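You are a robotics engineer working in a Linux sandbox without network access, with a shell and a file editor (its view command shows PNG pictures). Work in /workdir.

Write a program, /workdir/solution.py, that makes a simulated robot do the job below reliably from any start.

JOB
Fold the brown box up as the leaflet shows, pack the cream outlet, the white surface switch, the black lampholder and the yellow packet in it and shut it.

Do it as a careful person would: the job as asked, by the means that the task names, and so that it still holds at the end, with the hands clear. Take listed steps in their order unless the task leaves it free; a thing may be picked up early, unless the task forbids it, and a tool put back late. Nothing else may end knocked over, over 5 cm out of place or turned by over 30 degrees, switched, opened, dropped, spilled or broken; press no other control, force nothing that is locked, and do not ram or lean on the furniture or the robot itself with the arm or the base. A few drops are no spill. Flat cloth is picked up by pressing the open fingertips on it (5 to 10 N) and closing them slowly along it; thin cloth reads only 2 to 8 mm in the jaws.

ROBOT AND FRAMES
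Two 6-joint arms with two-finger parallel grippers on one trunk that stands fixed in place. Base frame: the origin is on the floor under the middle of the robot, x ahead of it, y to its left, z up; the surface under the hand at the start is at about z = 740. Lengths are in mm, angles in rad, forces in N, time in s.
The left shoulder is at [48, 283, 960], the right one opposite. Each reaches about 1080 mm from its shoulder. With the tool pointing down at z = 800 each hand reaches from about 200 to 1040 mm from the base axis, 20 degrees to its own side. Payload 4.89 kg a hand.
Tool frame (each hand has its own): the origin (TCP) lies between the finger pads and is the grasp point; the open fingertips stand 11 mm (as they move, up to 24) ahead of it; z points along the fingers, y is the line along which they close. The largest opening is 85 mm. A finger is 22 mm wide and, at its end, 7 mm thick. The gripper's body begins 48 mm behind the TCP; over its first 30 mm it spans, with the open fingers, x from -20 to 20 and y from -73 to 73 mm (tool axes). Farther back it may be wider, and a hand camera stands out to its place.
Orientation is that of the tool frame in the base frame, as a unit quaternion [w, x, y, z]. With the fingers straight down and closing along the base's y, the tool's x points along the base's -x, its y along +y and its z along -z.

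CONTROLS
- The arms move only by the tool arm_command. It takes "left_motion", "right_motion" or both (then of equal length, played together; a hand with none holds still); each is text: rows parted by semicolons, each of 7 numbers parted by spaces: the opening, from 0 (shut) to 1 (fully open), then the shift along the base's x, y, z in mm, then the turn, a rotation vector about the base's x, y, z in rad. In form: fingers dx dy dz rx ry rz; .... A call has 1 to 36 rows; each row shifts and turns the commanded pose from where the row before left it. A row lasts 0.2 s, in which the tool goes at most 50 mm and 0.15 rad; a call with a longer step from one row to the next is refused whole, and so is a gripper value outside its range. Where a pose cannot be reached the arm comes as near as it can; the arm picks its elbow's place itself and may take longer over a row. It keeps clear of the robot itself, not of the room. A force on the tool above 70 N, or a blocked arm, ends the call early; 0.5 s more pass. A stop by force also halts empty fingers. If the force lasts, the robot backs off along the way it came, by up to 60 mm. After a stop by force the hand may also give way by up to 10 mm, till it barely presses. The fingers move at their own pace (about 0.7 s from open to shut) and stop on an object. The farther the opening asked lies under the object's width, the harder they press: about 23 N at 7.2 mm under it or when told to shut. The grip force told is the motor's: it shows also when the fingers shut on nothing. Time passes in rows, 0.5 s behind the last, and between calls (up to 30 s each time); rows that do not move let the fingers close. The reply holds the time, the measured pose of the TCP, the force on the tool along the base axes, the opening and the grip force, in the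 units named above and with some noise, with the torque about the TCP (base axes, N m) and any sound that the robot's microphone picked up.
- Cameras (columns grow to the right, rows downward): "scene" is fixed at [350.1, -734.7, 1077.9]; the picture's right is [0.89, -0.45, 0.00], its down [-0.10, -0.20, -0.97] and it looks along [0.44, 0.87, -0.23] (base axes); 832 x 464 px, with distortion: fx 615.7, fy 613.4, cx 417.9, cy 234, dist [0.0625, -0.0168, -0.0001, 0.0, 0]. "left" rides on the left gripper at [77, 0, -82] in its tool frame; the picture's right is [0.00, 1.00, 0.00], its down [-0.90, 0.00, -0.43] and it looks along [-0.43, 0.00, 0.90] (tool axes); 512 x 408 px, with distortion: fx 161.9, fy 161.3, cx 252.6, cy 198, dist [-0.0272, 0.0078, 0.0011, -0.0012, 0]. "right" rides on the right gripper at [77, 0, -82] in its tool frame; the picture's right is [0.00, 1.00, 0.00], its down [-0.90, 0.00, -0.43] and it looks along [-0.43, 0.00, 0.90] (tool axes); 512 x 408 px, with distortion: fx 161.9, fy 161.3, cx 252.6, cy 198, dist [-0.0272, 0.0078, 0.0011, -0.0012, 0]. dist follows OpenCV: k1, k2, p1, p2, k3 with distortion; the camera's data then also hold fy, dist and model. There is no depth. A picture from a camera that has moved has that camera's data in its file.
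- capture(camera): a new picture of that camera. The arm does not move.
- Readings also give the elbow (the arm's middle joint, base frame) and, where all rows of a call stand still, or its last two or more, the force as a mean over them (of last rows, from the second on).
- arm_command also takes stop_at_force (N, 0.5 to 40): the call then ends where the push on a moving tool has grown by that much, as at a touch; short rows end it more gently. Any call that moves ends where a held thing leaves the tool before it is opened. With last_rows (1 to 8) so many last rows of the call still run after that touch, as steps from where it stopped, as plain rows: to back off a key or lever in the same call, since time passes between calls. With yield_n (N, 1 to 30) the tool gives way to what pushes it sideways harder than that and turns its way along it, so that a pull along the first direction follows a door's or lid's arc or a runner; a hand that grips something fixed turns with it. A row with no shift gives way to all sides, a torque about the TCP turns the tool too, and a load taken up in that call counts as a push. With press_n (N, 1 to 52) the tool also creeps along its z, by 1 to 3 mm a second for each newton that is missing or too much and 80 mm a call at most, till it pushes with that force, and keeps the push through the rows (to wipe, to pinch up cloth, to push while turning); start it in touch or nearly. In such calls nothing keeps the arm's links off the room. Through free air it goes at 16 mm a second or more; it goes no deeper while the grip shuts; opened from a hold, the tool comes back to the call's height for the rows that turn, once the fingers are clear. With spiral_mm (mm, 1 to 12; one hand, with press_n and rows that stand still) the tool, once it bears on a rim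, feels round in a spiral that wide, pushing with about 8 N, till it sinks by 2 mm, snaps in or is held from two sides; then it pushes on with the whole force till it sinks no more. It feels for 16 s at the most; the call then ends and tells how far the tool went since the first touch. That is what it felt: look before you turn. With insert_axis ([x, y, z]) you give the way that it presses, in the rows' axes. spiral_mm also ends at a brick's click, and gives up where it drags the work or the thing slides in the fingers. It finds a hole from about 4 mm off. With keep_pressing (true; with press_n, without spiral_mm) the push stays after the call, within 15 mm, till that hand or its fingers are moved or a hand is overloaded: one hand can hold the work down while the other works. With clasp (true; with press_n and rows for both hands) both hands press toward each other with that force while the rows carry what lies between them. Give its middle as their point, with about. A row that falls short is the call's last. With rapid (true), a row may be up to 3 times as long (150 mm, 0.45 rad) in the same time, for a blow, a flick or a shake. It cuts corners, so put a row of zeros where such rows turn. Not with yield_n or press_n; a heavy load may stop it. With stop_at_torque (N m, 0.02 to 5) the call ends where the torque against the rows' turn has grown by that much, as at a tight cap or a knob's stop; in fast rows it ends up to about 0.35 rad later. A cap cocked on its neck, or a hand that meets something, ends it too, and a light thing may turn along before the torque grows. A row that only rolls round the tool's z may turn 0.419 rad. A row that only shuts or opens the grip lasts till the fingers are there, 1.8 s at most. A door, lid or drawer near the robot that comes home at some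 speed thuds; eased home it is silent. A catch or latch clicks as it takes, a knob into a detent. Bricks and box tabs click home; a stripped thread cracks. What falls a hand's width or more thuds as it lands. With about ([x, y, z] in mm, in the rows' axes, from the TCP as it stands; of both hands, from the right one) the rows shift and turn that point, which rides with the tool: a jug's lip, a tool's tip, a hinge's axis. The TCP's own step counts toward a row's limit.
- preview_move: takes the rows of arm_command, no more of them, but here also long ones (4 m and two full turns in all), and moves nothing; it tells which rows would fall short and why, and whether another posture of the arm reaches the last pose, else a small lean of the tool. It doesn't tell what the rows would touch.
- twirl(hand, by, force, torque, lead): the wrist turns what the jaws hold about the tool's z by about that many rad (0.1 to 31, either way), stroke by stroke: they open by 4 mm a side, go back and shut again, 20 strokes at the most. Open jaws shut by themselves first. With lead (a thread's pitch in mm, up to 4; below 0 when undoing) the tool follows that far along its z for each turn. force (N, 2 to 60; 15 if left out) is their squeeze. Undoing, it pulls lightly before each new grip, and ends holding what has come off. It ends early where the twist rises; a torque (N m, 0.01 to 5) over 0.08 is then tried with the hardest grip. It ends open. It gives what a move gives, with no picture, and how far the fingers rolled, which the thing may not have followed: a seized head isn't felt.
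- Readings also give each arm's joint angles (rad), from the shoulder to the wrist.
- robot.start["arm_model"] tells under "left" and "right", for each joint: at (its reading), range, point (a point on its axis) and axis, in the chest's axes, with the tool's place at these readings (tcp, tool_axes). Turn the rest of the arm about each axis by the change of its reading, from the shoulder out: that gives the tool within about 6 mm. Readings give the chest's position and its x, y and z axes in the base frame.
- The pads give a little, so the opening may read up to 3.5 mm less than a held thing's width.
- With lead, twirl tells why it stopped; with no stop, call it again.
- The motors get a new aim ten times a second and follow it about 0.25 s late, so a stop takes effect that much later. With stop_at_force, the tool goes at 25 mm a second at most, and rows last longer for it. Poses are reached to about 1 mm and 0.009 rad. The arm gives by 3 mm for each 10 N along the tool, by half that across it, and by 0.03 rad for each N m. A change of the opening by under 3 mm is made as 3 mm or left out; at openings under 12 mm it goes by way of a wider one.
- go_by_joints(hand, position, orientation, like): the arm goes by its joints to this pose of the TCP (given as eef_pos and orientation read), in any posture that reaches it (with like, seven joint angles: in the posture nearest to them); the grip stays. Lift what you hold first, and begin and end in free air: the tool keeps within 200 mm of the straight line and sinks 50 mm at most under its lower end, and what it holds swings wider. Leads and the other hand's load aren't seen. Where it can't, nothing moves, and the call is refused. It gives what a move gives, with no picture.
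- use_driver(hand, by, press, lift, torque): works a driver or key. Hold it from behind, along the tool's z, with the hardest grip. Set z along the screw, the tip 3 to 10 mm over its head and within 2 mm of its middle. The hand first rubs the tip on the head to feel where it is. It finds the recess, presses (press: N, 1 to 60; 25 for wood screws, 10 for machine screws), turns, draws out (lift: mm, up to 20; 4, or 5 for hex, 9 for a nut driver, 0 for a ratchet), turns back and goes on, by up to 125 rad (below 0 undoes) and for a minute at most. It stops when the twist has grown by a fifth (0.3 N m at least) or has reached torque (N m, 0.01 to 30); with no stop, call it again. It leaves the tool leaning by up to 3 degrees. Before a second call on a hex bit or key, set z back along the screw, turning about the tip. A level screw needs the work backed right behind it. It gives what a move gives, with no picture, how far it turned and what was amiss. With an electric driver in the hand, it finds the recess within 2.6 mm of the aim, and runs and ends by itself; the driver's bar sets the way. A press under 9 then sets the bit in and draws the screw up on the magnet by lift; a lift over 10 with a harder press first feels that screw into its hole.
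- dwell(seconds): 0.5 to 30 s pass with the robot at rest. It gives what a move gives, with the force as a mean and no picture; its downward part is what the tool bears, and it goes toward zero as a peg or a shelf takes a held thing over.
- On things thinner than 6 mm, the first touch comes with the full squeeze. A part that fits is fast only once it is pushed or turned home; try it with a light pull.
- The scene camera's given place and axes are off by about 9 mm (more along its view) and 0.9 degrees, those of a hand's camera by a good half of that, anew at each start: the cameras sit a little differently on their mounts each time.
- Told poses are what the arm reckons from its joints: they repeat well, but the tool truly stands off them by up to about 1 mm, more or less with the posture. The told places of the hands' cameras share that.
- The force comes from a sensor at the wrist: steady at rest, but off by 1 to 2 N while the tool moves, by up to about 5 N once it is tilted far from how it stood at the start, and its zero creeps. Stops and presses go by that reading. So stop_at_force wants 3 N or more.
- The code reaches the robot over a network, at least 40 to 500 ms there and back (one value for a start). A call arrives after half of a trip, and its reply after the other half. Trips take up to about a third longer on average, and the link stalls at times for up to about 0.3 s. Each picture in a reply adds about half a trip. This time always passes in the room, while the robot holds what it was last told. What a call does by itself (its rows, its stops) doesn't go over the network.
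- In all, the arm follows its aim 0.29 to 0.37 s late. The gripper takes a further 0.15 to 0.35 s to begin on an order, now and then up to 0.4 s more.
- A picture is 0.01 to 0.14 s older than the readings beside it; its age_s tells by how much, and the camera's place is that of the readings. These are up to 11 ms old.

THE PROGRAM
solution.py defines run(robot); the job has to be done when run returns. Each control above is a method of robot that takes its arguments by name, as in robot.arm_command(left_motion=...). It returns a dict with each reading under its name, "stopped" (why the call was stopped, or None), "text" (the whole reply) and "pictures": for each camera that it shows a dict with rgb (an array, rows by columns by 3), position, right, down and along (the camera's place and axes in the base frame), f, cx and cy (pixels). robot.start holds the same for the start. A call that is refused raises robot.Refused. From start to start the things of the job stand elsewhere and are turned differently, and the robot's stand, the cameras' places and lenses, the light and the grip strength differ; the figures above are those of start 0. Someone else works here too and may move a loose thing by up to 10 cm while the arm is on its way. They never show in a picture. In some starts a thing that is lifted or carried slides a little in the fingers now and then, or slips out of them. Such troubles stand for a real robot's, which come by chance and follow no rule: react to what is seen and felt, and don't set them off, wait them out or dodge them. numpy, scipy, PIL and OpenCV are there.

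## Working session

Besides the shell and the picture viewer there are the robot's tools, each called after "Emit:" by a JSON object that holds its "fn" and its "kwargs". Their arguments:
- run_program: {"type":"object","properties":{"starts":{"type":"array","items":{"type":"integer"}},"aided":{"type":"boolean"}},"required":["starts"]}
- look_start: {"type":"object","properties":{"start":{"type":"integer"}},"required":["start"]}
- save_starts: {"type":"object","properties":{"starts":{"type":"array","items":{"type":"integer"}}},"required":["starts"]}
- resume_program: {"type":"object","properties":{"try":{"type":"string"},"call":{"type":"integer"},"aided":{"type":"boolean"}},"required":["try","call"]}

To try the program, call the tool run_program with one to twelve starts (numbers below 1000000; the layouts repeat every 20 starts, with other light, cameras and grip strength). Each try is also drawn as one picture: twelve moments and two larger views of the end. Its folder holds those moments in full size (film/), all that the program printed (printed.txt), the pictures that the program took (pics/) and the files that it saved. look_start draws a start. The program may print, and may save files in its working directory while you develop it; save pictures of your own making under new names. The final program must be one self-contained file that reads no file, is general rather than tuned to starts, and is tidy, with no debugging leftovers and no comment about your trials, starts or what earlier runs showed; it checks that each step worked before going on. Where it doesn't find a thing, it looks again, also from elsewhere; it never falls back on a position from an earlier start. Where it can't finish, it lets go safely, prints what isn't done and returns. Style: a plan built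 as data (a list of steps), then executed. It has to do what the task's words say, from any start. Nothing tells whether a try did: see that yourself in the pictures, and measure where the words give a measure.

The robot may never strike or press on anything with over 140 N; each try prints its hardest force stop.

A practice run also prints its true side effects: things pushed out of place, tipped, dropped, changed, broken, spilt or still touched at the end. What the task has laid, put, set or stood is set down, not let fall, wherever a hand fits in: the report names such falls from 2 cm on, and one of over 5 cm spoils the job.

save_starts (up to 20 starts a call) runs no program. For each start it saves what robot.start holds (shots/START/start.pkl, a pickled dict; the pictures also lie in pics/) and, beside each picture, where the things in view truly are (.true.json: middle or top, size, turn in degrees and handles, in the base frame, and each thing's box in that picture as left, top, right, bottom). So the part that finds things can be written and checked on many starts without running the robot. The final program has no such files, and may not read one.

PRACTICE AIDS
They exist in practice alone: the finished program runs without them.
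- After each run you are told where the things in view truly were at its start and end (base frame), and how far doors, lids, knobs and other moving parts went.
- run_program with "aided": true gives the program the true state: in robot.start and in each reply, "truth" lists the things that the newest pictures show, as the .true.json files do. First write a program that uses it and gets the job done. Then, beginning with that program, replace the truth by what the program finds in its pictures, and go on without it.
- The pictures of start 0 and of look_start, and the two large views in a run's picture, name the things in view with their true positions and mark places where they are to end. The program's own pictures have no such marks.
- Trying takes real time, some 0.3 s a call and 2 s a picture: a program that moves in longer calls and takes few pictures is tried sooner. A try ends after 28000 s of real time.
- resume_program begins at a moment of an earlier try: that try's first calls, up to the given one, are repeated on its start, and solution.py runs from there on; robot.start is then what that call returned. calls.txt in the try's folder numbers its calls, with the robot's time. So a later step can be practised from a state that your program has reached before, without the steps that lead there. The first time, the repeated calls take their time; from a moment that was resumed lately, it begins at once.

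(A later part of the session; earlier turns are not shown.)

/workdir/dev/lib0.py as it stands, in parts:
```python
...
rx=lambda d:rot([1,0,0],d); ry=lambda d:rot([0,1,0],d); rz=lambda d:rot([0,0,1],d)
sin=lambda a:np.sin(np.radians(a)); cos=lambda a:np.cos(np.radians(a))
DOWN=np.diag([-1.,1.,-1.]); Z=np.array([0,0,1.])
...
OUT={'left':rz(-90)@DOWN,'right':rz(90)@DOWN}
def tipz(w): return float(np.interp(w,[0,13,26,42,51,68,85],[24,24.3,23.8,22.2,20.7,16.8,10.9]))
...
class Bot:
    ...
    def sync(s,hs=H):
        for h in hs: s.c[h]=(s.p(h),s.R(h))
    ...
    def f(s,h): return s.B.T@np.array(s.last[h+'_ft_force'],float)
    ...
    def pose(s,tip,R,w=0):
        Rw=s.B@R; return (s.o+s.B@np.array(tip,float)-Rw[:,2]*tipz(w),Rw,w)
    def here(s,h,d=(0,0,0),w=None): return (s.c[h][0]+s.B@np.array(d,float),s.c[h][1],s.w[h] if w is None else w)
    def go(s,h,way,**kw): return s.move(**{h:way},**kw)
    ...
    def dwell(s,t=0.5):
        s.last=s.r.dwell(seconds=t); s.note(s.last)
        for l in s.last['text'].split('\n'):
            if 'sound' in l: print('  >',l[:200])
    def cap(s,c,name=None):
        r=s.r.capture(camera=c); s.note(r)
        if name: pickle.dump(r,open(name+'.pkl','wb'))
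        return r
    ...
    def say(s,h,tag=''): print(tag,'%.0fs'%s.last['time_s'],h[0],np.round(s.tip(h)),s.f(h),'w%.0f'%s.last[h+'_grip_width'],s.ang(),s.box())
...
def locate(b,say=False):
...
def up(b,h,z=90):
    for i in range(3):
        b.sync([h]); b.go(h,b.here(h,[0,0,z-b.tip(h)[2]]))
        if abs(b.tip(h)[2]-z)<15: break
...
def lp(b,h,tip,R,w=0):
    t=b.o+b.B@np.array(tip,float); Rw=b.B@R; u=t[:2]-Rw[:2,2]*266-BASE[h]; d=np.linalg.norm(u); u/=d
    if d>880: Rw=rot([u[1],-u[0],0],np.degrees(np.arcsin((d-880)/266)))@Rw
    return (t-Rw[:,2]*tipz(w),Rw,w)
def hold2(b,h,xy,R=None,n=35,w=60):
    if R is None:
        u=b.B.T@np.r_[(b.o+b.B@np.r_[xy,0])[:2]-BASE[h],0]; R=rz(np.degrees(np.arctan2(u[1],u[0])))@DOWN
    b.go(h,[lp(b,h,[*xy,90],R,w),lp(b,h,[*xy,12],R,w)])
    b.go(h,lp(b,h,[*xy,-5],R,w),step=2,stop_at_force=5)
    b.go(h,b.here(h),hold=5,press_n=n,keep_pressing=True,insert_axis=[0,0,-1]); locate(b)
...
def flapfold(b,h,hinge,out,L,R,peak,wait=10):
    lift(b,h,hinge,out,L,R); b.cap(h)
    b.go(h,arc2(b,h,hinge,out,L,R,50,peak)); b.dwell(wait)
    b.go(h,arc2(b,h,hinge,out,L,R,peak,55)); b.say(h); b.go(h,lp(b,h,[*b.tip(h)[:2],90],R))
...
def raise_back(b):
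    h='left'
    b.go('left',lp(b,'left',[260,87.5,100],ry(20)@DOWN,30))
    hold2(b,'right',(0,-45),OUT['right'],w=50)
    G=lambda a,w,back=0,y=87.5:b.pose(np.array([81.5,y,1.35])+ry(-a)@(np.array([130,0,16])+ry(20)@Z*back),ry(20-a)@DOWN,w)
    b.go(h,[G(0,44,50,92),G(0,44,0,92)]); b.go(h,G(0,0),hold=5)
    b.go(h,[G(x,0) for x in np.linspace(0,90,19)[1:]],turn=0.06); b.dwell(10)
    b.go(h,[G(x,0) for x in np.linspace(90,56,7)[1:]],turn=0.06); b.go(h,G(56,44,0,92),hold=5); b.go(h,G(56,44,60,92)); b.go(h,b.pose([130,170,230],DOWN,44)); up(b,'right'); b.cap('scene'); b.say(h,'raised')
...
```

```bash
cd /workdir && for f in e1 e2 e3 fit0 viz; do echo "=== $f"; cat dev/$f.py; done; ls my pics shots/0 runs/033_start0
```

```text
=== e1
def run(robot):
    b=Bot(robot); locate(b); b.cap('left'); locate(b)
    ear(b,'left',-1); ear(b,'left',1); nudge(b,'left')
    swap(b,'left',(0,55),(-115,-150),DOWN,ww=50)
    ear(b,'right',-1); ear(b,'right',1); nudge(b,'right')
    swap(b,'right',(45,-30),(-200,30),HR=rz(135)@DOWN,w=30)
    b.cap('left'); b.cap('scene'); b.say('left')
=== e2
def run(robot):
    b=Bot(robot); locate(b); b.cap('scene'); locate(b,True); h='left'; w=42; y=30
    b.go('right',b.here('right'),hold=3,press_n=35,keep_pressing=True)
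    R=lambda t:ry(-t)@OUT[h]
    Q=lambda x,z:b.pose([x-11,y,z],DOWN)
    O=lambda x,z,t,w=w:b.pose([x+w/2*cos(t),y,z+w/2*sin(t)],R(t),w)
    b.go(h,[Q(-195,60),Q(-195,8)]); b.go(h,Q(-195,-4),step=2,stop_at_force=4); z0=b.tip(h)[2]
    b.go(h,Q(-175,z0),step=1,stop_at_force=4); e=b.tip(h)[0]+11+184.3; print('e',e)
    def E(F,T,I,d=2):
        A=np.cumsum([F,T,I]); Ls=np.array([49.3,6.5,46.8-d]); return -81.7+e-Ls@cos(A),z0+Ls@sin(A)
    b.go(h,[Q(*E(*a)) for a in [(0,0,0,3.5),(0,0,0,3.5),(4,2,2,3.5),(9,5,5,3),(13,9,9),(17,13,12)]],step=5); b.say(h)
    for a in [(22,35,13),(28,60,13),(40,65,13),(55,65,13),(70,65,13),(80,65,13)]:
        b.go(h,Q(*E(*a)),step=5); b.say(h,str(a))
    b.dwell(5)
    b.go(h,[Q(-120,95),Q(-150,100)],step=15); b.say(h)
    b.go(h,O(-170,75,20)); b.go(h,O(-170,55,20)); b.say(h)
    for p in [(-145,52,25),(-125,48,30),(-100,44,30),(-88,40,30),(-84,32,30),(-84,24,25),(-84,20,12),(-84,20,0),(-84,20,0,32),(-84,20,0,22),(-84,20,0,15),(-84,20,0,10)]:
        b.go(h,O(*p),step=8,turn=0.07,hold=2); b.say(h,str(p))
    b.cap('scene'); b.cap('right'); b.cap('left')
    b.go(h,O(-90,20,0,22),hold=3); up(b,h); b.say(h); b.cap('scene'); b.cap('right'); b.cap('left')
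=== e3
def run(robot):
    b=Bot(robot); b.show=['B','lid','Lw','Rw','flap']; locate(b); b.cap('scene'); locate(b,True)
    b.go('right',b.pose([60,-150,110],OUT['right'])); b.go('left',b.pose([300,100,90],OUT['left'])); b.go('left',lp(b,'left',[345,40,90],DOWN))
    hold2(b,'right',(165,-45))
    flapfold(b,'left',(283.6,35),(1,0),41.2,DOWN,172)
    b.go('left',b.pose([260,150,90],DOWN)); b.go('left',b.pose([225,150,90],OUT['left']))
    flapfold(b,'left',(225,87.5),(0,1),40.5,OUT['left'],PEAK)
    up(b,'right'); b.go('right',lp(b,'right',[195,-150,90],OUT['right']))
    hold2(b,'left',(215,45),OUT['left'],w=50)
    flapfold(b,'right',(195,-87.5),(0,-1),40.5,OUT['right'],PEAK)
    up(b,'left'); b.go('right',b.pose([30,-120,100],OUT['right'])); b.cap('scene')
    raise_back(b); close1(b); close2(b)
PEAK=134
=== fit0
import sys; sys.path.insert(0,'dev')
from viz import *
from scipy.spatial.transform import Rotation as Rot
from scipy.optimize import least_squares
from scipy.ndimage import map_coordinates, gaussian_filter
np.set_printoptions(precision=2,suppress=True,linewidth=200)
C=[pickle.load(open('runs/003_start0/blank%d.pkl'%i,'rb'))['pictures']['left'] for i in range(11)]
half=np.array([(-186,0),(-186,33),(-189,35),(-189,66),(-186,68),(-186,86),(-137.5,89.5),(-131,89.5),(-131,94),(-137,94),(-137,129),(-117,139.5),(-79,139.5),(-79,141),(79,141),(79,139.5),(115,139.5),(134,129),(134,94),(130.5,93),(130.5,87.5),(137,87.5),(140,99),(152,112),(168,122),(185,128),(261,128),(277,87.5),(283.5,87.5),(283.5,82),(324,70),(324,0)],float)
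def corr(c,e):
    A=np.array([c['right'],c['down'],c['along']]).T
    A2=A@Rot.from_rotvec(e[3:6]*0.01).as_matrix()
    d=dict(c); d['position']=c['position']+A@e[:3]; d['right'],d['down'],d['along']=A2.T
    return d
def W(P,b):
    a=b[2]*0.01; return np.c_[b[0]+P[:,0]*np.cos(a)-P[:,1]*np.sin(a),b[1]+P[:,0]*np.sin(a)+P[:,1]*np.cos(a),np.full(len(P),742.4)]
def samples(h):
    S=[]
    for sg in(1,-1):
        for i in range(len(h)-1):
            L=np.linalg.norm(h[i+1]-h[i])
            if L<12: continue
            for t in np.arange(4,L-3.9,4)/L: S.append((i,t,sg))
    return np.array(S)
S=samples(half); I=S[:,0].astype(int)
def pts(h):
    P=h[I]*(1-S[:,1:2])+h[I+1]*S[:,1:2]; T=h[I+1]-h[I]; T/=np.linalg.norm(T,axis=1)[:,None]; N=np.c_[-T[:,1],T[:,0]]
    m=np.c_[np.ones(len(P)),S[:,2]]; return P*m,N*m
F=[]
for c in C:
    im=c['rgb'].astype(float); F.append((gaussian_filter(im[...,0],0.5),im.max(2)))
x=np.r_[0,0,12,0,0,0,719,238,np.radians(-8.4)*100]; off=np.zeros(len(half)*2)
for it,rng in enumerate([10,7,4,3,3,3,3]):
    h=half+off.reshape(-1,2); P,N=pts(h); obs=[]
    ts=np.arange(-rng-3,rng+3.01,0.25)
    for c,(f,mx) in zip(C,F):
        cc=corr(c,x[:6]); Q=(P[:,None]+N[:,None]*ts[None,:,None])
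        uv=project(cc,W(Q.reshape(-1,2),x[6:9])).reshape(len(P),-1,2)
        ok=(uv[...,0].min(1)>3)&(uv[...,0].max(1)<508)&(uv[...,1].min(1)>3)&(uv[...,1].max(1)<235)
        v=map_coordinates(f,[uv[...,1],uv[...,0]],order=1); m=map_coordinates(mx,[uv[...,1],uv[...,0]],order=1)
        g=v[:,:-8]-v[:,8:]; k=g.argmax(1); ok&=(g.max(1)>15)&(m.min(1)>70)
        uvk=uv[np.arange(len(P)),k+4]
        obs.append((np.where(ok)[0],uvk[ok]))
    def res(z):
        o=z[9:] if it>2 else off
        h=half+o.reshape(-1,2); P,N=pts(h); r=[]
        for c,(ix,uvk) in zip(C,obs):
            cc=corr(c,z[:6]); u=project(cc,W(P[ix],z[6:9])); u2=project(cc,W(P[ix]+np.c_[-N[ix,1],N[ix,0]],z[6:9])); t=u2-u; t/=np.linalg.norm(t,axis=1)[:,None]
            r.append((uvk-u)[:,0]*t[:,1]-(uvk-u)[:,1]*t[:,0])
        return np.r_[np.concatenate(r),o*0.1,(z[6]-719)*3]
    s=least_squares(res,np.r_[x,off] if it>2 else x,loss='soft_l1',f_scale=0.4); x=s.x[:9]
    if it>2: off=s.x[9:]
    print(it,x,np.median(abs(s.fun)),len(s.fun))
print(np.round(half+off.reshape(-1,2),1).tolist())
pickle.dump(x,open('my/x0.pkl','wb'))
a=x[8]*.01; X=np.array([np.cos(a),np.sin(a),0]); Y=np.array([-X[1],X[0],0]); o=np.array([x[6],x[7],742.4])
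ims=[rect(corr(C[i],x),o,X,Y,r,(-150,150),3) for i,r in[(1,(-200,-60)),(2,(-60,50)),(3,(50,170)),(4,(170,250)),(10,(250,335))]]
save('my/blank.png',grid(np.hstack(ims),(-200,335),(-150,150),3,10 if 0 else 20))
=== viz
import numpy as np, cv2, pickle
def project(c,P):
    d=np.asarray(P,float)-c['position']
    z=d@c['along']; x=d@c['right']/z; y=d@c['down']/z
    k1,k2,p1,p2,k3=c['dist']; r2=x*x+y*y; k=1+r2*(k1+r2*(k2+r2*k3))
    xd=x*k+2*p1*x*y+p2*(r2+2*x*x); yd=y*k+p1*(r2+2*y*y)+2*p2*x*y
    return np.stack([c['cx']+c['f']*xd,c['cy']+c['fy']*yd],-1)
def rect(c,o,X,Y,xr,yr,s=3):
    xs=np.arange(xr[0],xr[1],1/s); ys=np.arange(yr[1],yr[0],-1/s)
    P=o+xs[None,:,None]*X+ys[:,None,None]*Y
    uv=project(c,P).astype(np.float32)
    return cv2.remap(c['rgb'],uv[...,0],uv[...,1],cv2.INTER_CUBIC)
def grid(im,xr,yr,s,st=20):
    im=im.copy()
    for x in range(int(np.ceil(xr[0]/st))*st,xr[1],st):
        u=int((x-xr[0])*s); cv2.line(im,(u,0),(u,8),(255,255,255),1); cv2.putText(im,str(x),(u-10,20),0,0.33,(255,255,255),1)
        for y in range(int(np.ceil(yr[0]/st))*st,yr[1],st): cv2.circle(im,(u,int((yr[1]-y)*s)),1,(255,0,0),-1)
    for y in range(int(np.ceil(yr[0]/st))*st,yr[1],st):
        v=int((yr[1]-y)*s); cv2.putText(im,str(y),(2,v+3),0,0.33,(255,255,255),1)
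    return im
def save(n,im): cv2.imwrite(n,im[...,::-1])
my:
all_left.png
all_right.png
all_scene.png
blank.png
grip.png
leaf.png
leafs.png
maps.png
x0.pkl

pics:

runs/033_start0:
calls.txt
film.png
printed.txt
solution.py

shots/0:
pics
start.pkl
```

View /workdir/start0/pics/000_scene.png

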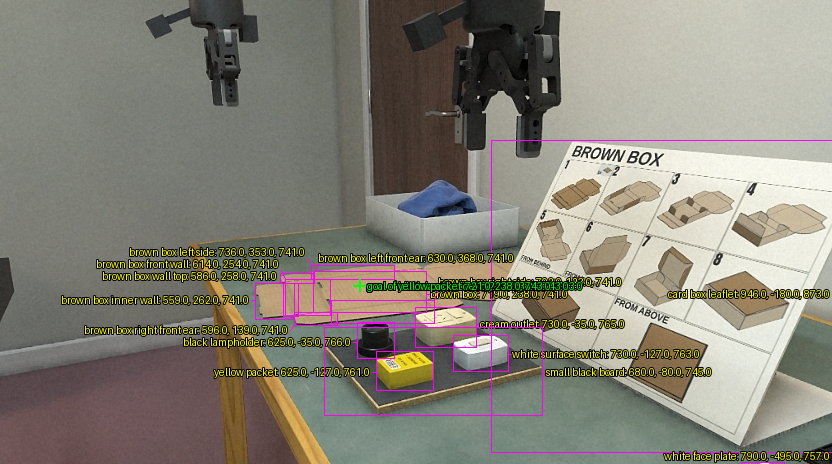

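View /workdir/my/leaf.png

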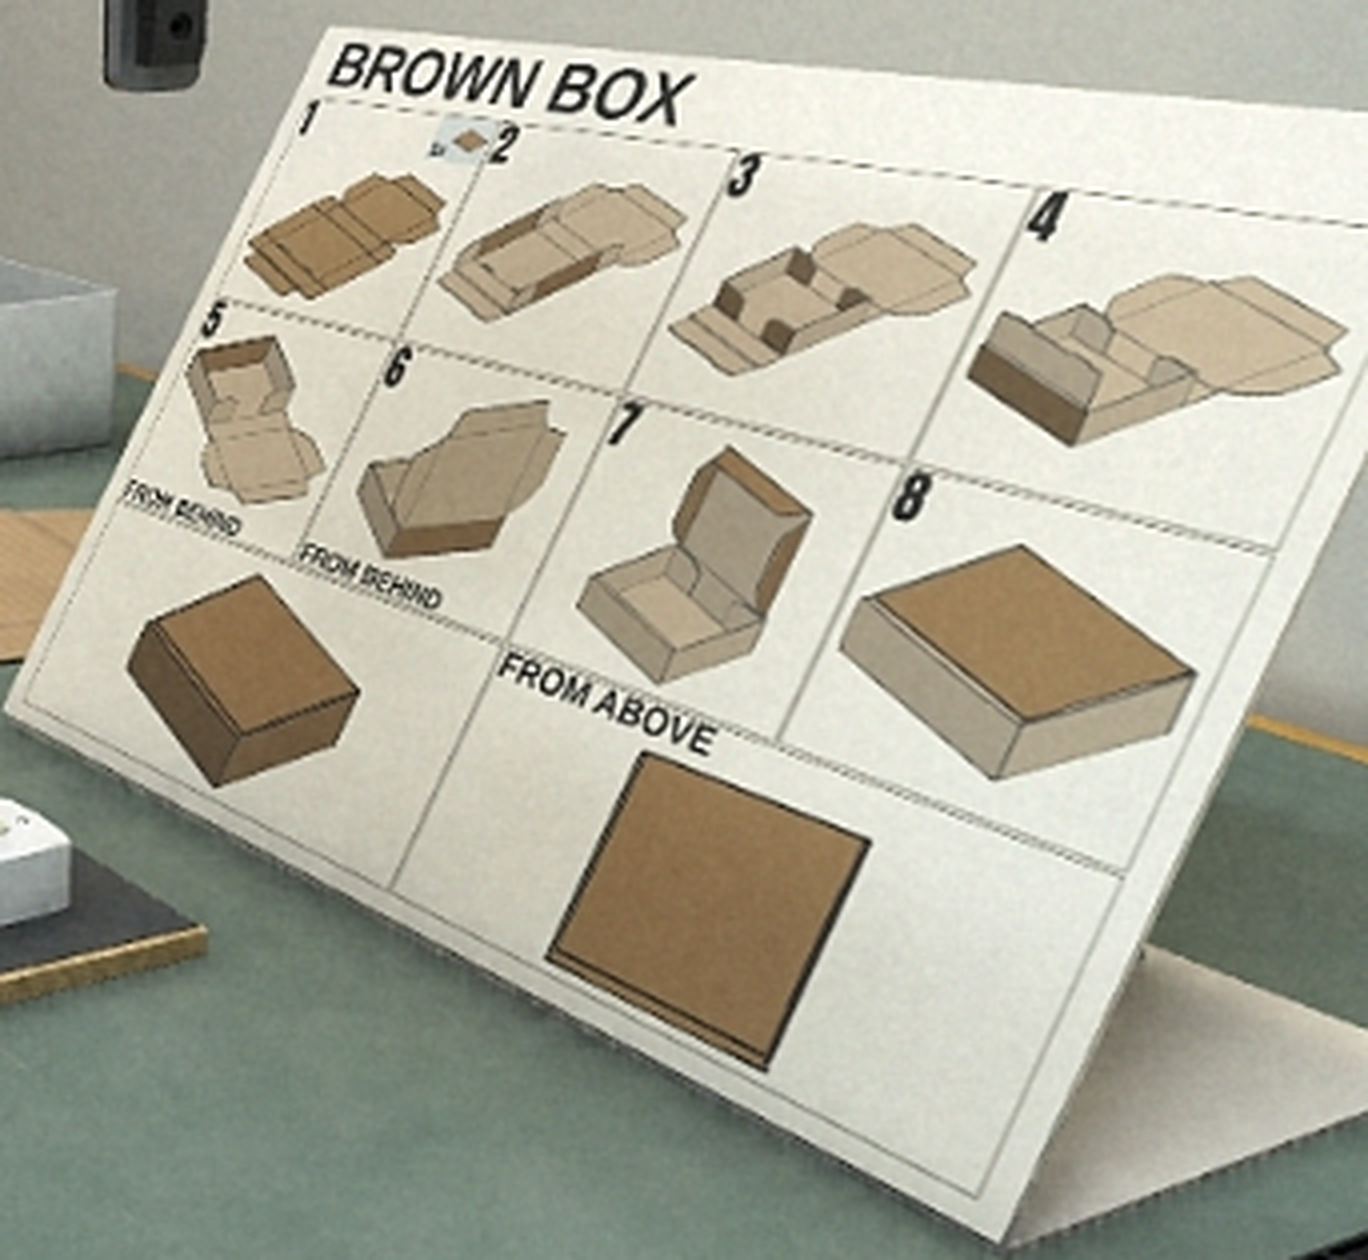

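```bash
cd /workdir && tail -40 runs/032_start0/printed.txt; tail -30 runs/033_start0/printed.txt; tail -50 runs/033_start0/calls.txt | cut -c1-150; python -c "
import json;d=json.load(open('shots/0/pics/'+sorted(__import__('os').listdir('shots/0/pics'))[2]));print(d)" | head -c 3000; ls shots/0/pics
```

```text
box [579. 223.] -1.1
 514s r [-80. -44.  51.] [-2.1 -1.7 19.6] w52 Rb=88 B=40 Lw=91 flap=102 [-0. -0.  1.] y0 t0
 518s l [209.  55. 146.] [ 1.  -0.1  0.6] w0 Rb=88 B=55 Lw=91 Rw=83 flap=102 [-0. -0.  1.] y0 t0
 520s l [162.  55. 170.] [ 0.9 -0.3  0.1] w0 Rb=88 lid=3 Lw=91 Rw=83 flap=102 [-0. -0.  2.] y0 t0
 523s l [111.  55. 182.] [1.6 0.1 0. ] w0 Rb=89 lid=5 Lw=91 Rw=83 flap=102 [-0. -0.  2.] y0 t0
 524s l [ 82.  55. 181.] [1.6 0.4 0.4] w0 Rb=90 B=90 lid=6 Lw=91 Rw=83 flap=102 [-0. -0.  2.] y0 t0
 526s l [ 49.  55. 175.] [2.  0.1 0.7] w0 Lb=90 Rb=90 lid=19 Lw=91 Rw=83 flap=102 [-0. -0.  2.] y0 t0
 528s l [ 19.  55. 159.] [ 1.7 -0.1  0.5] w0 Lb=90 lid=34 Lw=91 Rw=83 flap=102 [-0. -0.  2.] y0 t0
 530s l [  1.  55. 145.] [1.7 0.4 1.2] w0 Lb=90 lid=44 Lw=91 Rw=86 flap=102 [-0. -0.  2.] y0 t0
 532s l [-14.  55. 127.] [1.2 0.2 1.2] w0 Lb=90 lid=54 Lw=91 Rw=87 flap=102 [-0. -0.  2.] y0 t0
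 533s l [-25.  56. 108.] [ 1.  -0.7  1.3] w0 Lb=90 lid=64 Lw=91 Rw=87 flap=102 [-0. -0.  2.] y0 t0
 536s l [-25.  56. 108.] [ 0.6 -0.5  1.1] w0 Rb=90 B=90 lid=64 Lw=91 Rw=87 flap=102 [-2. -0.  1.] y1 t0
 538s l [-31.  55.  92.] [0.7 0.3 1.4] w0 Rb=90 B=90 lid=71 Lw=91 Rw=88 flap=102 [-2. -0.  1.] y1 t0
 539s l [-34.  55.  82.] [0.1 0.  1.8] w0 Rb=90 B=90 lid=76 Lw=91 Rw=88 flap=102 [-3.  1.  1.] y1 t0
 541s l [-36.  55.  71.] [ 0.3 -0.7  1.7] w0 Rb=90 B=90 lid=81 Lw=91 Rw=88 flap=102 [-3.  1.  1.] y1 t0
 542s l [-37.  55.  61.] [0.1 0.1 1.5] w0 Rb=90 B=90 lid=85 Lw=91 Rw=88 flap=102 [-3.  1.  1.] y2 t0
 543s l [-38.  55.  52.] [0.1 0.3 1.5] w0 Rb=90 B=90 lid=89 Lw=91 Rw=88 flap=102 [-3.  1.  1.] y2 t0
 556s l [-37.  55.  46.] [-1.8  0.3 13.6] w0 Rb=90 B=90 lid=93 Lw=91 Rw=88 flap=103 [-3.  1.  1.] y2 t0
 558s l [-37.  55.  61.] [ 0.5 -0.2  0.6] w0 Rb=90 B=88 lid=87 Lw=91 Rw=88 flap=102 [-3.  1.  2.] y2 t0
 582s l [-18.  55. 121.] [ 0.2 -0.1  0.5] w0 Rb=89 B=83 lid=65 Lw=91 Rw=88 flap=102 [-3.  1.  2.] y2 t0
box [577.2 220.8] -0.7
 341s l [319.  35.  23.] [-0.3 -0.1  0.4] w0 flap=102 [-0. -1.  2.] y1 t0
 375s l [225. 123.  23.] [ 0.4 -0.3  0.1] w0 Lw=79 flap=102 [1. 0. 2.] y-0 t0
 417s r [ 195. -123.   24.] [0.1 0.5 0.2] w0 Lw=79 Rw=76 flap=102 [0. 0. 2.] y-0 t0
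raised 465s l [130. 170. 229.] [ 0.5 -0.1  0.4] w44 B=40 Lw=79 [1. 1. 1.] y-0 t0
 489s l [  4.  56. 149.] [ 7.9 -1.4 11.7] w0 lid=41 Lw=78 Rw=76 flap=102 [1. 1. 3.] y-0 t1
 491s l [ -2.  57. 150.] [24.7  2.7 47.8] w0 lid=42 Lw=77 Rw=75 flap=102 [-1.  3.  4.] y1 t2
STOP stopped in row 4 (left hand): the force on the tool passed its limit at 74 N (the readings are from after the stop); the commanded pose is now the measured one
 492s l [ -4.  58. 146.] [0.2 0.4 0.9] w0 lid=32 Lw=76 Rw=75 flap=102 [-23.  15.   1.] y19 t0
  > heard: thud
176 502s l [-37.  54.  61.] [0.6 0.1 0.7] w0  [-261. -233. -648.] y79 t82
pressed 515s l [-38.  54.  38.] [ 0.5 -0.2  0.6] w0  [-261. -233. -648.] y79 t82
 519s l [-38.  55.  47.] [0.5 0.  0.1] w0  [-261. -233. -648.] y79 t82
 522s l [-38.  54.  58.] [ 0.5 -0.3  0.1] w0  [-261. -233. -648.] y79 t82
 527s l [-37.  54.  78.] [ 0.5 -0.2  0.5] w0  [-261. -233. -648.] y79 t82
 531s l [-38.  54.  98.] [ 0.3 -0.1 -0.2] w0  [-261. -233. -648.] y79 t82
 552s l [-38.  54.  98.] [ 0.  -0.2  0.4] w0  [-261. -233. -648.] y79 t82
200 425.3 s arm_command
201 427.8 s arm_command
202 429.9 s arm_command
203 432.5 s arm_command
204 435.0 s arm_command
205 436.9 s arm_command
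206 444.9 s arm_command
207 455.4 s dwell
208 458.6 s arm_command
209 460.5 s arm_command
210 461.7 s arm_command
211 463.5 s arm_command
212 464.5 s arm_command
213 465.4 s arm_command
214 465.5 s capture
215 467.1 s arm_command
216 470.2 s arm_command
217 471.1 s arm_command
218 473.6 s arm_command
219 476.2 s arm_command
220 478.5 s arm_command
221 483.9 s arm_command
222 487.9 s arm_command
223 489.4 s arm_command
224 489.5 s capture
225 491.1 s arm_command
226 491.1 s capture
227 492.4 s arm_command
228 492.5 s capture
229 494.1 s arm_command
230 495.5 s arm_command
231 500.4 s arm_command
232 502.0 s dwell
233 502.9 s arm_command
234 504.8 s arm_command
235 515.4 s dwell
236 515.5 s capture
237 517.2 s arm_command
238 518.8 s dwell
239 518.9 s capture
240 520.6 s arm_command
241 522.2 s dwell
242 522.3 s capture
243 525.1 s arm_command
244 526.6 s dwell
245 526.7 s capture
246 529.5 s arm_command
247 531.0 s dwell
248 531.1 s capture
249 551.7 s dwell
{'time_s': 0.0, 'things': [{'name': 'brown box', 'centre': [719.0, 238.0, 741.0], 'size': [183.0, 163.0, 3.0], 'yaw': -98.0, 'tilt': 0, 'foot_top_z': [740.0, 743.0], 'box': [218, 197, 286, 249]}, {'name': 'cream outlet', 'centre': [730.0, -35.0, 765.0], 'size': [56.0, 76.0, 31.0], 'yaw': -90.0, 'tilt': 0, 'foot_top_z': [750.0, 781.0], 'box': [142, 220, 170, 246]}, {'name': 'brown box inside', 'top': [721.0, 238.0, 743.0], 'size': [156.0, 126.0], 'yaw': -98.0}, {'name': 'white surface switch', 'centre': [730.0, -127.0, 763.0], 'size': [42.0, 62.0, 27.0], 'yaw': -90.0, 'tilt': 0, 'foot_top_z': [750.0, 776.0], 'box': [115, 222, 138, 244]}, {'name': 'black lampholder', 'centre': [625.0, -35.0, 766.0], 'size': [48.0, 48.0, 33.0], 'yaw': -90.0, 'tilt': 0, 'foot_top_z': [750.0, 783.0], 'box': [136, 191, 159, 211]}, {'name':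 'yellow packet', 'centre': [625.0, -127.0, 761.0], 'size': [40.0, 56.0, 22.0], 'yaw': -90.0, 'tilt': 0, 'foot_top_z': [750.0, 772.0], 'box': [99, 191, 127, 212]}, {'name': 'small black board', 'centre': [680.0, -80.0, 745.0], 'size': [190.0, 220.0, 10.0], 'yaw': -90.0, 'tilt': 0, 'foot_top_z': [740.0, 750.0], 'box': [92, 179, 179, 246]}, {'name': 'brown box inner wall', 'centre': [559.0, 262.0, 741.0], 'handles': [[543.0, 264.0, 741.0]], 'moves': 'turns', 'axis': [0.15, 0.99, 0.0], 'pivot': [583.0, 258.0, 741.0], 'now': -0.0, 'shut_open': [90.0, 0.0], 'box': [223, 161, 293, 188]}, {'name': 'card box leaflet', 'centre': [946.0, -180.0, 873.0], 'size': [420.0, 193.0, 265.0], 'yaw': -88.0, 'tilt': 0, 'foot_top_z': [740.0, 1005.0], 'box': [15, 257, 199, 398]}, {'name': 'brown box wall top', 'centre': [586.0, 258.0, 741.0], 'moves': 'turns', 'axis': [0.15, 0.99, 0.0], 'pivot': [590.0, 257.0, 741.0], 'now': -0.0, 'shut_open': [90.0, 0.0], 'box': [223, 179, 290, 190]}, {'name': 'brown box front wall', 'centre': [614.0, 254.0, 741.0], 'moves': 'turns', 'axis': [0.15, 0.99, 0.0], 'pivot': [638.0, 250.0, 741.0], 'now': -0.0, 'shut_open': [90.0, 0.0], 'box': [221, 180, 290, 206]}, {'name': 'brown box right front ear', 'centre': [596.0, 139.0, 741.0], 'handles': [[574.0, 147.0, 741.0]], 'moves': 'turns', 'axis': [0.15, 0.99, 0.0], 'pivot': [624.0, 134.0, 741.0], 'now': -0.0, 'shut_open': [90.0, 0.0], 'box': [204, 176, 221, 199]}, {'name': 'brown box left front ear', 'centre': [630.0, 368.0, 741.0], 'handles': [[606.0, 362.0, 741.0]], 'moves': 'turns', 'axis': [0.15, 0.99, 0.0], 'pivot': [659.0, 365.0, 741.0], 'now': -0.0, 'shut_open': [90.0, 0.0], 'box': [286, 187, 305, 209]}, {'name': 'white face plate', 'centre': [790.0, -495.0, 757.0], 'size': [118.0, 79.0, 9.0], 'yaw': -90.0, 'tilt':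 0, 'foot_top_z': [753.0, 762.0], 'box': [-13, 237, 46, 259]}, {'name': 'brown box right side', 'centre': [702.0, 123.0, 741.0], 'moves': 'turns', 'axis': [-0.99, 0.15, 0.0], 'pivot': [705.0, 147.0, 741.0], 'now': 0.0, 'shut_open': [90.0, 0.0], 'box': [203, 195, 221, 242]}, {'name': 'brown box left side', 'centre': [736.0, 353.0, 741.0], 'moves': 'turns', 'axis':000_left.json
000_left.png
000_left.true.json
000_right.json
000_right.png
000_right.true.json
000_scene.json
000_scene.png
000_scene.true.json
```

```bash
cd /workdir && cat > dev/e4.py <<'EOF'
def FT(b,x,z,t,w,y=40): return b.pose([x+w/2*cos(t),y,z+w/2*sin(t)],ry(-t)@OUT['left'],w)
def BT(b,a,w,s,t):
    if a<=90: x,z=81.5+202.2*cos(a)+1.35,1.35+202.2*sin(a)-s
    else: r=152.9-s; x,z=81.5+r*cos(a)+1.35*sin(a),50.65+r*sin(a)-1.35*cos(a)
    return FT(b,x-w*cos(t),z-w*sin(t),t,w)
def shut(b):
    h='left'; HR=ry(-30)@DOWN
    b.go(h,FT(b,185,230,0,70))
    b.go('right',b.pose([-100,-45,110],HR,50)); b.go('right',b.pose([-80,-45,64],HR,50))
    b.go('right',b.pose([-80,-45,45],HR,50),step=2,stop_at_force=5)
    b.go('right',b.here('right'),hold=5,press_n=20,keep_pressing=True,insert_axis=[0,0,-1]); b.say('right','hold')
    b.go(h,FT(b,185,125,0,70),step=15); b.cap('scene'); b.say(h,'behind')
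    b.go(h,[BT(b,a,70,12,0) for a in range(40,91,5)],step=10); b.cap('scene'); b.say(h,'90')
    P=lambda a,w=70:BT(b,a,w,min(30,12+(a-90)*.4),(a-90)*0.42)
    b.go(h,[P(a) for a in range(95,126,5)],step=10); b.cap('scene'); b.say(h,'125')
    b.go(h,[P(a) for a in (128,131,134,137)],step=3,stop_at_force=6); b.cap('scene'); b.say(h,'137')
    b.sync(['right']); b.go('right',b.here('right',[-15,0,15])); b.sync(['right'])
    b.go('right',[b.pose([-110,-170,110],HR,0),b.pose([120,-170,110],DOWN,0),b.pose([120,-30,110],DOWN,0),b.pose([120,-30,30],DOWN,0)]); locate(b)
    b.go('right',b.pose([93.9,-30,30],DOWN,0),step=5); b.cap('scene'); b.say('right','backstop')
    b.go(h,[P(a) for a in (140,145,150)],step=3,stop_at_force=6); b.cap('scene'); b.say(h,'150')
    b.go(h,[P(150,w) for w in (62,54,48,42)],hold=2); b.cap('scene'); b.say(h,'pinch')
    for k in [(-64,75,30,42),(-67,62,33,42),(-68,58,22,42),(-76,57,10,42),(-76,54,0,42),(-76,50,0,42)]:
        b.go(h,FT(b,*k),step=3,turn=0.05,stop_at_force=10); b.cap('scene'); b.say(h,str(k))
    b.dwell(10); b.sync()
    b.go('right',b.here('right',[15,0,0]),step=3); b.say('right','backstop off')
    for dz in (5,10,30):
        b.go(h,b.here(h,[0,0,dz]),step=2); b.dwell(1); b.cap('scene'); b.say(h)
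    b.go('right',b.here('right',[0,0,100]))
    b.dwell(30); b.cap('scene'); b.say(h); b.dwell(30); b.cap('scene'); b.say(h)
def run(robot):
    b=Bot(robot); b.show=['B','lid','Lw','Rw','flap']; locate(b); b.cap('scene'); locate(b,True)
    b.go('right',b.pose([60,-150,110],OUT['right'])); b.go('left',b.pose([300,100,90],OUT['left'])); b.go('left',lp(b,'left',[345,40,90],DOWN))
    hold2(b,'right',(165,-45))
    flapfold(b,'left',(283.6,35),(1,0),41.2,DOWN,118)
    b.go('left',b.pose([260,150,90],DOWN)); b.go('left',b.pose([225,150,90],OUT['left']))
    flapfold(b,'left',(225,87.5),(0,1),40.5,OUT['left'],PEAK)
    up(b,'right'); b.go('right',lp(b,'right',[195,-150,90],OUT['right']))
    hold2(b,'left',(215,45),OUT['left'],w=50)
    flapfold(b,'right',(195,-87.5),(0,-1),40.5,OUT['right'],PEAK)
    up(b,'left'); b.go('right',b.pose([30,-120,100],OUT['right'])); b.cap('scene')
    raise_back(b); shut(b)
PEAK=158
EOF
cat dev/lib0.py dev/e4.py > solution.py
```

```text
(no output)
```

Emit:
{"fn": "resume_program", "kwargs": {"try": "025_start0", "call": 150, "aided": true}}

```text
start 0: the program ran to its end; ended at 605 s after 113 calls; force stops 0; side effects: set box lid is still touched; picture: runs/034_start0/film.png
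truly, at the start (base frame, mm): brown box middle [719.0, 238.0, 741.0], turned -98.0 degrees; cream outlet middle [730.0, -35.0, 765.0], turned -90.0 degrees; brown box inside top [721.0, 238.0, 743.0], turned -98.0 degrees; white surface switch middle [730.0, -127.0, 763.0], turned -90.0 degrees; black lampholder middle [625.0, -35.0, 766.0], turned -90.0 degrees; yellow packet middle [625.0, -127.0, 761.0], turned -90.0 degrees; small black board middle [680.0, -80.0, 745.0], turned -90.0 degrees; brown box inner wall middle [559.0, 262.0, 741.0], turned to -0.0 degrees (shut 90.0, open 0.0); card box leaflet middle [946.0, -180.0, 873.0], turned -88.0 degrees; brown box wall top middle [586.0, 258.0, 741.0], turned to -0.0 degrees (shut 90.0, open 0.0); brown box front wall middle [614.0, 254.0, 741.0], turned to -0.0 degrees (shut 90.0, open 0.0); brown box right front ear middle [596.0, 139.0, 741.0], turned to -0.0 degrees (shut 90.0, open 0.0); brown box left front ear middle [630.0, 368.0, 741.0], turned to -0.0 degrees (shut 90.0, open 0.0); white face plate middle [790.0, -495.0, 757.0], turned -90.0 degrees; brown box right side middle [702.0, 123.0, 741.0], turned to 0.0 degrees (shut 90.0, open 0.0); brown box left side middle [736.0, 353.0, 741.0], turned to 0.0 degrees (shut 90.0, open 0.0)
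truly, at the end (base frame, mm): brown box middle [585.0, 223.0, 742.0], turned -91.0 degrees; cream outlet middle [730.0, -35.0, 765.0], turned -90.0 degrees; white surface switch middle [730.0, -127.0, 763.0], turned -90.0 degrees; black lampholder middle [625.0, -35.0, 766.0], turned -90.0 degrees; yellow packet middle [625.0, -127.0, 761.0], turned -90.0 degrees; brown box lid flap middle [510.0, 224.0, 850.0], turned to -25.6 degrees (shut 90.0, open 0.0); brown box wall top middle [507.0, 224.0, 790.0], turned to 91.7 degrees (shut 90.0, open 0.0); brown box inner wall middle [511.0, 224.0, 766.0], turned to 87.5 degrees (shut 90.0, open 0.0); brown box front wall middle [504.0, 224.0, 766.0], turned to 89.4 degrees (shut 90.0, open 0.0); brown box lid middle [598.0, 223.0, 814.0], turned to 76.7 degrees (shut 90.0, open 0.0); brown box left lid wing middle [590.0, 310.0, 797.0], turned to 90.1 degrees (shut 90.0, open 0.0); brown box left side middle [587.0, 315.0, 766.0], turned to 89.4 degrees (shut 90.0, open 0.0); brown box back wall middle [669.0, 222.0, 766.0], turned to 85.7 degrees (shut 90.0, open 0.0); brown box right front ear middle [506.0, 161.0, 766.0], turned to 89.6 degrees (shut 90.0, open 0.0); brown box right lid wing middle [588.0, 135.0, 797.0], turned to 88.6 degrees (shut 90.0, open 0.0); brown box left back ear middle [665.0, 286.0, 766.0], turned to 89.3 degrees (shut 90.0, open 0.0)
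truly, parts that move: brown box inner wall turns from 90 (shut) to 0 (open) degrees: -0 at the start, -0 to 108.5 on the way, 87.5 at the end; brown box wall top turns from 90 (shut) to 0 (open) degrees: -0 at the start, -0 to 97.4 on the way, 91.7 at the end; brown box front wall turns from 90 (shut) to 0 (open) degrees: -0 at the start, -0 to 91.3 on the way, 89.4 at the end; brown box right front ear turns from 90 (shut) to 0 (open) degrees: -0 at the start, -3.2 to 158 on the way, 89.6 at the end; brown box left front ear turns from 90 (shut) to 0 (open) degrees: -0 at the start, -5.9 to 157.5 on the way, 89.6 at the end; brown box right side turns from 90 (shut) to 0 (open) degrees: 0 at the start, 0 to 136 on the way, 89.4 at the end; brown box left side turns from 90 (shut) to 0 (open) degrees: 0 at the start, 0 to 137.4 on the way, 89.4 at the end; brown box back wall turns from 90 (shut) to 0 (open) degrees: -0 at the start, -0.1 to 90.5 on the way, 85.7 at the end
box [577.2 220.8] -0.7
 340s l [319.  35.  23.] [0.1 0.5 0.4] w0 flap=68 [-0. -1.  2.] y1 t0
 375s l [225. 123.  23.] [ 0.2 -0.6  0.3] w0 Lw=94 flap=68 [-0.  0.  2.] y-0 t0
 418s r [ 196. -123.   22.] [-0.   0.7 -0.1] w0 Lw=94 Rw=91 flap=68 [1. 0. 2.] y-0 t0
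raised 466s l [131. 171. 230.] [0.3 0.2 0.4] w44 B=41 Rw=91 [1. 0. 1.] y-1 t0
hold 479s r [-79. -44.  52.] [-2.8 -2.7 20.8] w52 Lw=90 flap=68 [1. 0. 1.] y-1 t0
behind 482s l [219.  40. 125.] [ 0.3 -0.4  0.4] w70 B=41 Lw=90 Rw=91 flap=68 [1. 0. 1.] y-1 t0
90 487s l [ 49.  41. 192.] [ 1.  -0.3  0. ] w70 lid=6 Lw=90 Rw=91 flap=68 [1. 0. 2.] y-1 t0
125 490s l [-23.  40. 147.] [ 1.  -0.2  1.7] w70 lid=34 Lw=90 Rw=91 flap=68 [1. 1. 2.] y-1 t0
137 494s l [-39.  40. 124.] [ 0.8 -0.1  1.5] w70 lid=46 Lw=90 Rw=91 flap=68 [1. 1. 2.] y-1 t0
backstop 501s r [ 93. -30.  30.] [ 0.5  0.2 -0.3] w0 B=90 lid=42 Lw=90 Rw=91 flap=68 [-2. -0.  1.] y0 t0
150 504s l [-55.  40.  98.] [0.4 0.2 2.2] w70 B=90 lid=55 Lw=90 flap=68 [-14.   1.   1.] y2 t0
pinch 506s l [-42.  39. 108.] [1.7 0.1 6.8] w57 B=90 lid=48 Lw=90 Rw=91 flap=83 [-16.   1.   1.] y2 t0
(-64, 75, 30, 42) 509s l [-45.  40.  91.] [-0.6  1.1 10.7] w60 B=83 lid=64 Lw=90 flap=78 [-16.   1.   1.] y2 t0
(-67, 62, 33, 42) 510s l [-49.  39.  80.] [-2.8  1.5 11.5] w61 B=85 lid=71 Lw=90 flap=74 [-16.   1.   5.] y2 t3
(-68, 58, 22, 42) 512s l [-50.  39.  75.] [-1.5  1.   7.2] w68 B=85 lid=71 Lw=90 flap=56 [-7.  1.  1.] y1 t0
(-76, 57, 10, 42) 514s l [-57.  40.  64.] [-2.1  1.1  2.5] w64 B=89 lid=80 Lw=90 flap=-19 [4. 1. 1.] y-1 t0
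(-76, 54, 0, 42) 516s l [-58.  40.  63.] [-0.7  0.9  1.8] w43 B=89 lid=84 Lw=90 flap=-44 [4. 1. 1.] y-2 t0
(-76, 50, 0, 42) 518s l [-55.  40.  50.] [-3.2  1.   2.5] w43 B=89 lid=92 Lw=90 flap=-74 [5. 2. 1.] y-3 t0
backstop off 531s r [114. -32.  31.] [-0.4  0.3 -1.1] w0 B=88 lid=93 Lw=90 flap=-66 [10.  1.  1.] y-3 t0
 534s l [-55.  40.  55.] [-0.1 -0.1  1.5] w43 B=87 lid=91 Lw=90 flap=-56 [14.  0.  1.] y-3 t0
 537s l [-55.  40.  65.] [-0.3  0.   1.3] w43 B=87 lid=87 Lw=90 flap=-48 [15.  0.  1.] y-3 t0
 542s l [-55.  40.  95.] [0.4 0.2 0.1] w42 B=86 lid=77 Lw=90 Rw=89 flap=-26 [15.  0.  1.] y-3 t0
 574s l [-55.  40.  95.] [ 0.5 -0.2  0. ] w42 B=86 lid=77 Lw=90 flap=-26 [15.  0.  2.] y-3 t0
 605s l [-55.  40.  95.] [ 0.4 -0.3  0.3] w42 B=86 lid=77 Lw=90 flap=-26 [15.  0.  2.] y-3 t0
```

```bash
cd /workdir
grep -n " 46[4-7]\.[0-9] s" runs/034_start0/calls.txt
cat > dev/e5.py <<'EOF'
def FT(b,x,z,t,w,y=35): return b.pose([x+w/2*cos(t),y,z+w/2*sin(t)],ry(-t)@OUT['left'],w)
def BT(b,a,w,s,t):
    if a<=90: x,z=81.5+202.2*cos(a)+1.35,1.35+202.2*sin(a)-s
    else: r=152.9-s; x,z=81.5+r*cos(a)+1.35*sin(a),50.65+r*sin(a)-1.35*cos(a)
    return FT(b,x-w*cos(t),z-w*sin(t),t,w)
def pack(b):
    h='right'
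    b.go('left',b.pose([50,250,200],DOWN,85))
    for n,xy,zt in [('cream outlet',(-22,32),14),('white surface switch',(-28,-40),12),('black lampholder',(43,30),14),('yellow packet',(35,-38),9)]:
        t=b.T[n]; c=np.array(t['centre']); w=t['size'][0]; yaw=(t['yaw']+90+90)%180-90; R=rz(yaw)@DOWN
        P=lambda z,w:(np.array([c[0],c[1],750+z+tipz(w)]),R,w)
        b.go(h,[P(90,w+16),P(zt,w+16)]); b.dwell(); f0=b.f(h)
        b.go(h,P(zt,w-3),hold=5); b.go(h,P(70,w-3)); b.dwell(); print(n,'weight',b.f(h)-f0,b.last[h+'_grip_width'],b.last[h+'_grasp_force'])
        b.go(h,[b.pose([*xy,62+zt],DOWN,w-3),b.pose([*xy,10+zt],DOWN,w-3)],step=25)
        b.go(h,b.pose([*xy,zt-2],DOWN,w-3),step=2,stop_at_force=3); b.say(h,'down')
        b.go(h,b.here(h,w=w+8),hold=4); up(b,h); b.cap(h); locate(b)
def shut(b):
    h='left'; HR=ry(-30)@DOWN
    b.go(h,BT(b,42,76,-80,-15))
    b.go('right',b.pose([-100,-45,110],HR,50)); b.go('right',b.pose([-80,-45,64],HR,50))
    b.go('right',b.pose([-80,-45,45],HR,50),step=2,stop_at_force=5)
    b.go('right',b.here('right'),hold=5,press_n=20,keep_pressing=True,insert_axis=[0,0,-1]); b.say('right','hold')
    b.go(h,[BT(b,33,76,-80,-15),BT(b,33,76,0,-15)],step=15); b.cap('scene'); b.say(h,'behind')
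    b.go(h,[BT(b,a,76,12,-15) for a in range(40,91,5)],step=10); b.cap('scene'); b.say(h,'90')
    P=lambda a,w=76,t=-15:BT(b,a,w,min(35,12+(a-90)*.6),t)
    b.go(h,[P(a) for a in range(95,126,5)],step=10); b.cap('scene'); b.say(h,'125')
    b.go(h,[P(a) for a in (128,131,134,137)],step=3,stop_at_force=6); b.cap('scene'); b.say(h,'137')
    b.go(h,[P(137,w) for w in (68,60,53)],hold=2); b.cap('scene'); b.say(h,'trap')
    b.sync(['right']); b.go('right',b.here('right',[-15,0,15])); b.sync(['right']); SR=rx(25)@DOWN
    b.go('right',[b.pose([-110,-170,110],HR,40),b.pose([120,-170,110],SR,40),b.pose([120,-100,70],SR,40),b.pose([120,5,30],SR,40)])
    b.go('right',b.pose([93.9,5,30],SR,40),step=5); b.cap('scene'); b.say('right','backstop')
    b.go(h,[P(a,w,g+a-180) for a,w,g in [(141,52,30),(145,49,33),(149,46,37),(153,43,41),(156,42,42)]],step=3,turn=0.05); b.cap('scene'); b.say(h,'squeezed')
    for k in [(-67,62,25,42),(-68,58,20,42),(-76,57,10,42),(-76,54,0,42),(-76,50,0,42)]:
        b.go(h,FT(b,*k),step=3,turn=0.05,stop_at_force=10); b.cap('scene'); b.say(h,str(k))
    b.dwell(10); b.sync()
    b.go('right',b.here('right',[15,0,0]),step=3); b.say('right','backstop off')
    for dz in (5,10,30):
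        b.go(h,b.here(h,[0,0,dz]),step=2); b.dwell(1); b.cap('scene'); b.say(h)
    b.go('right',b.here('right',[0,0,100]))
    b.dwell(30); b.cap('scene'); b.say(h); b.dwell(30); b.cap('scene'); b.say(h)
def run(robot):
    b=Bot(robot); b.show=['B','lid','Lw','Rw','flap']; b.cap('scene'); b.cap('right'); locate(b,True)
    pack(b); shut(b)
EOF
cat dev/lib0.py dev/e5.py > solution.py
```

```text
211:211 464.5 s arm_command
212:212 465.6 s arm_command
213:213 466.5 s arm_command
214:214 466.6 s capture
```

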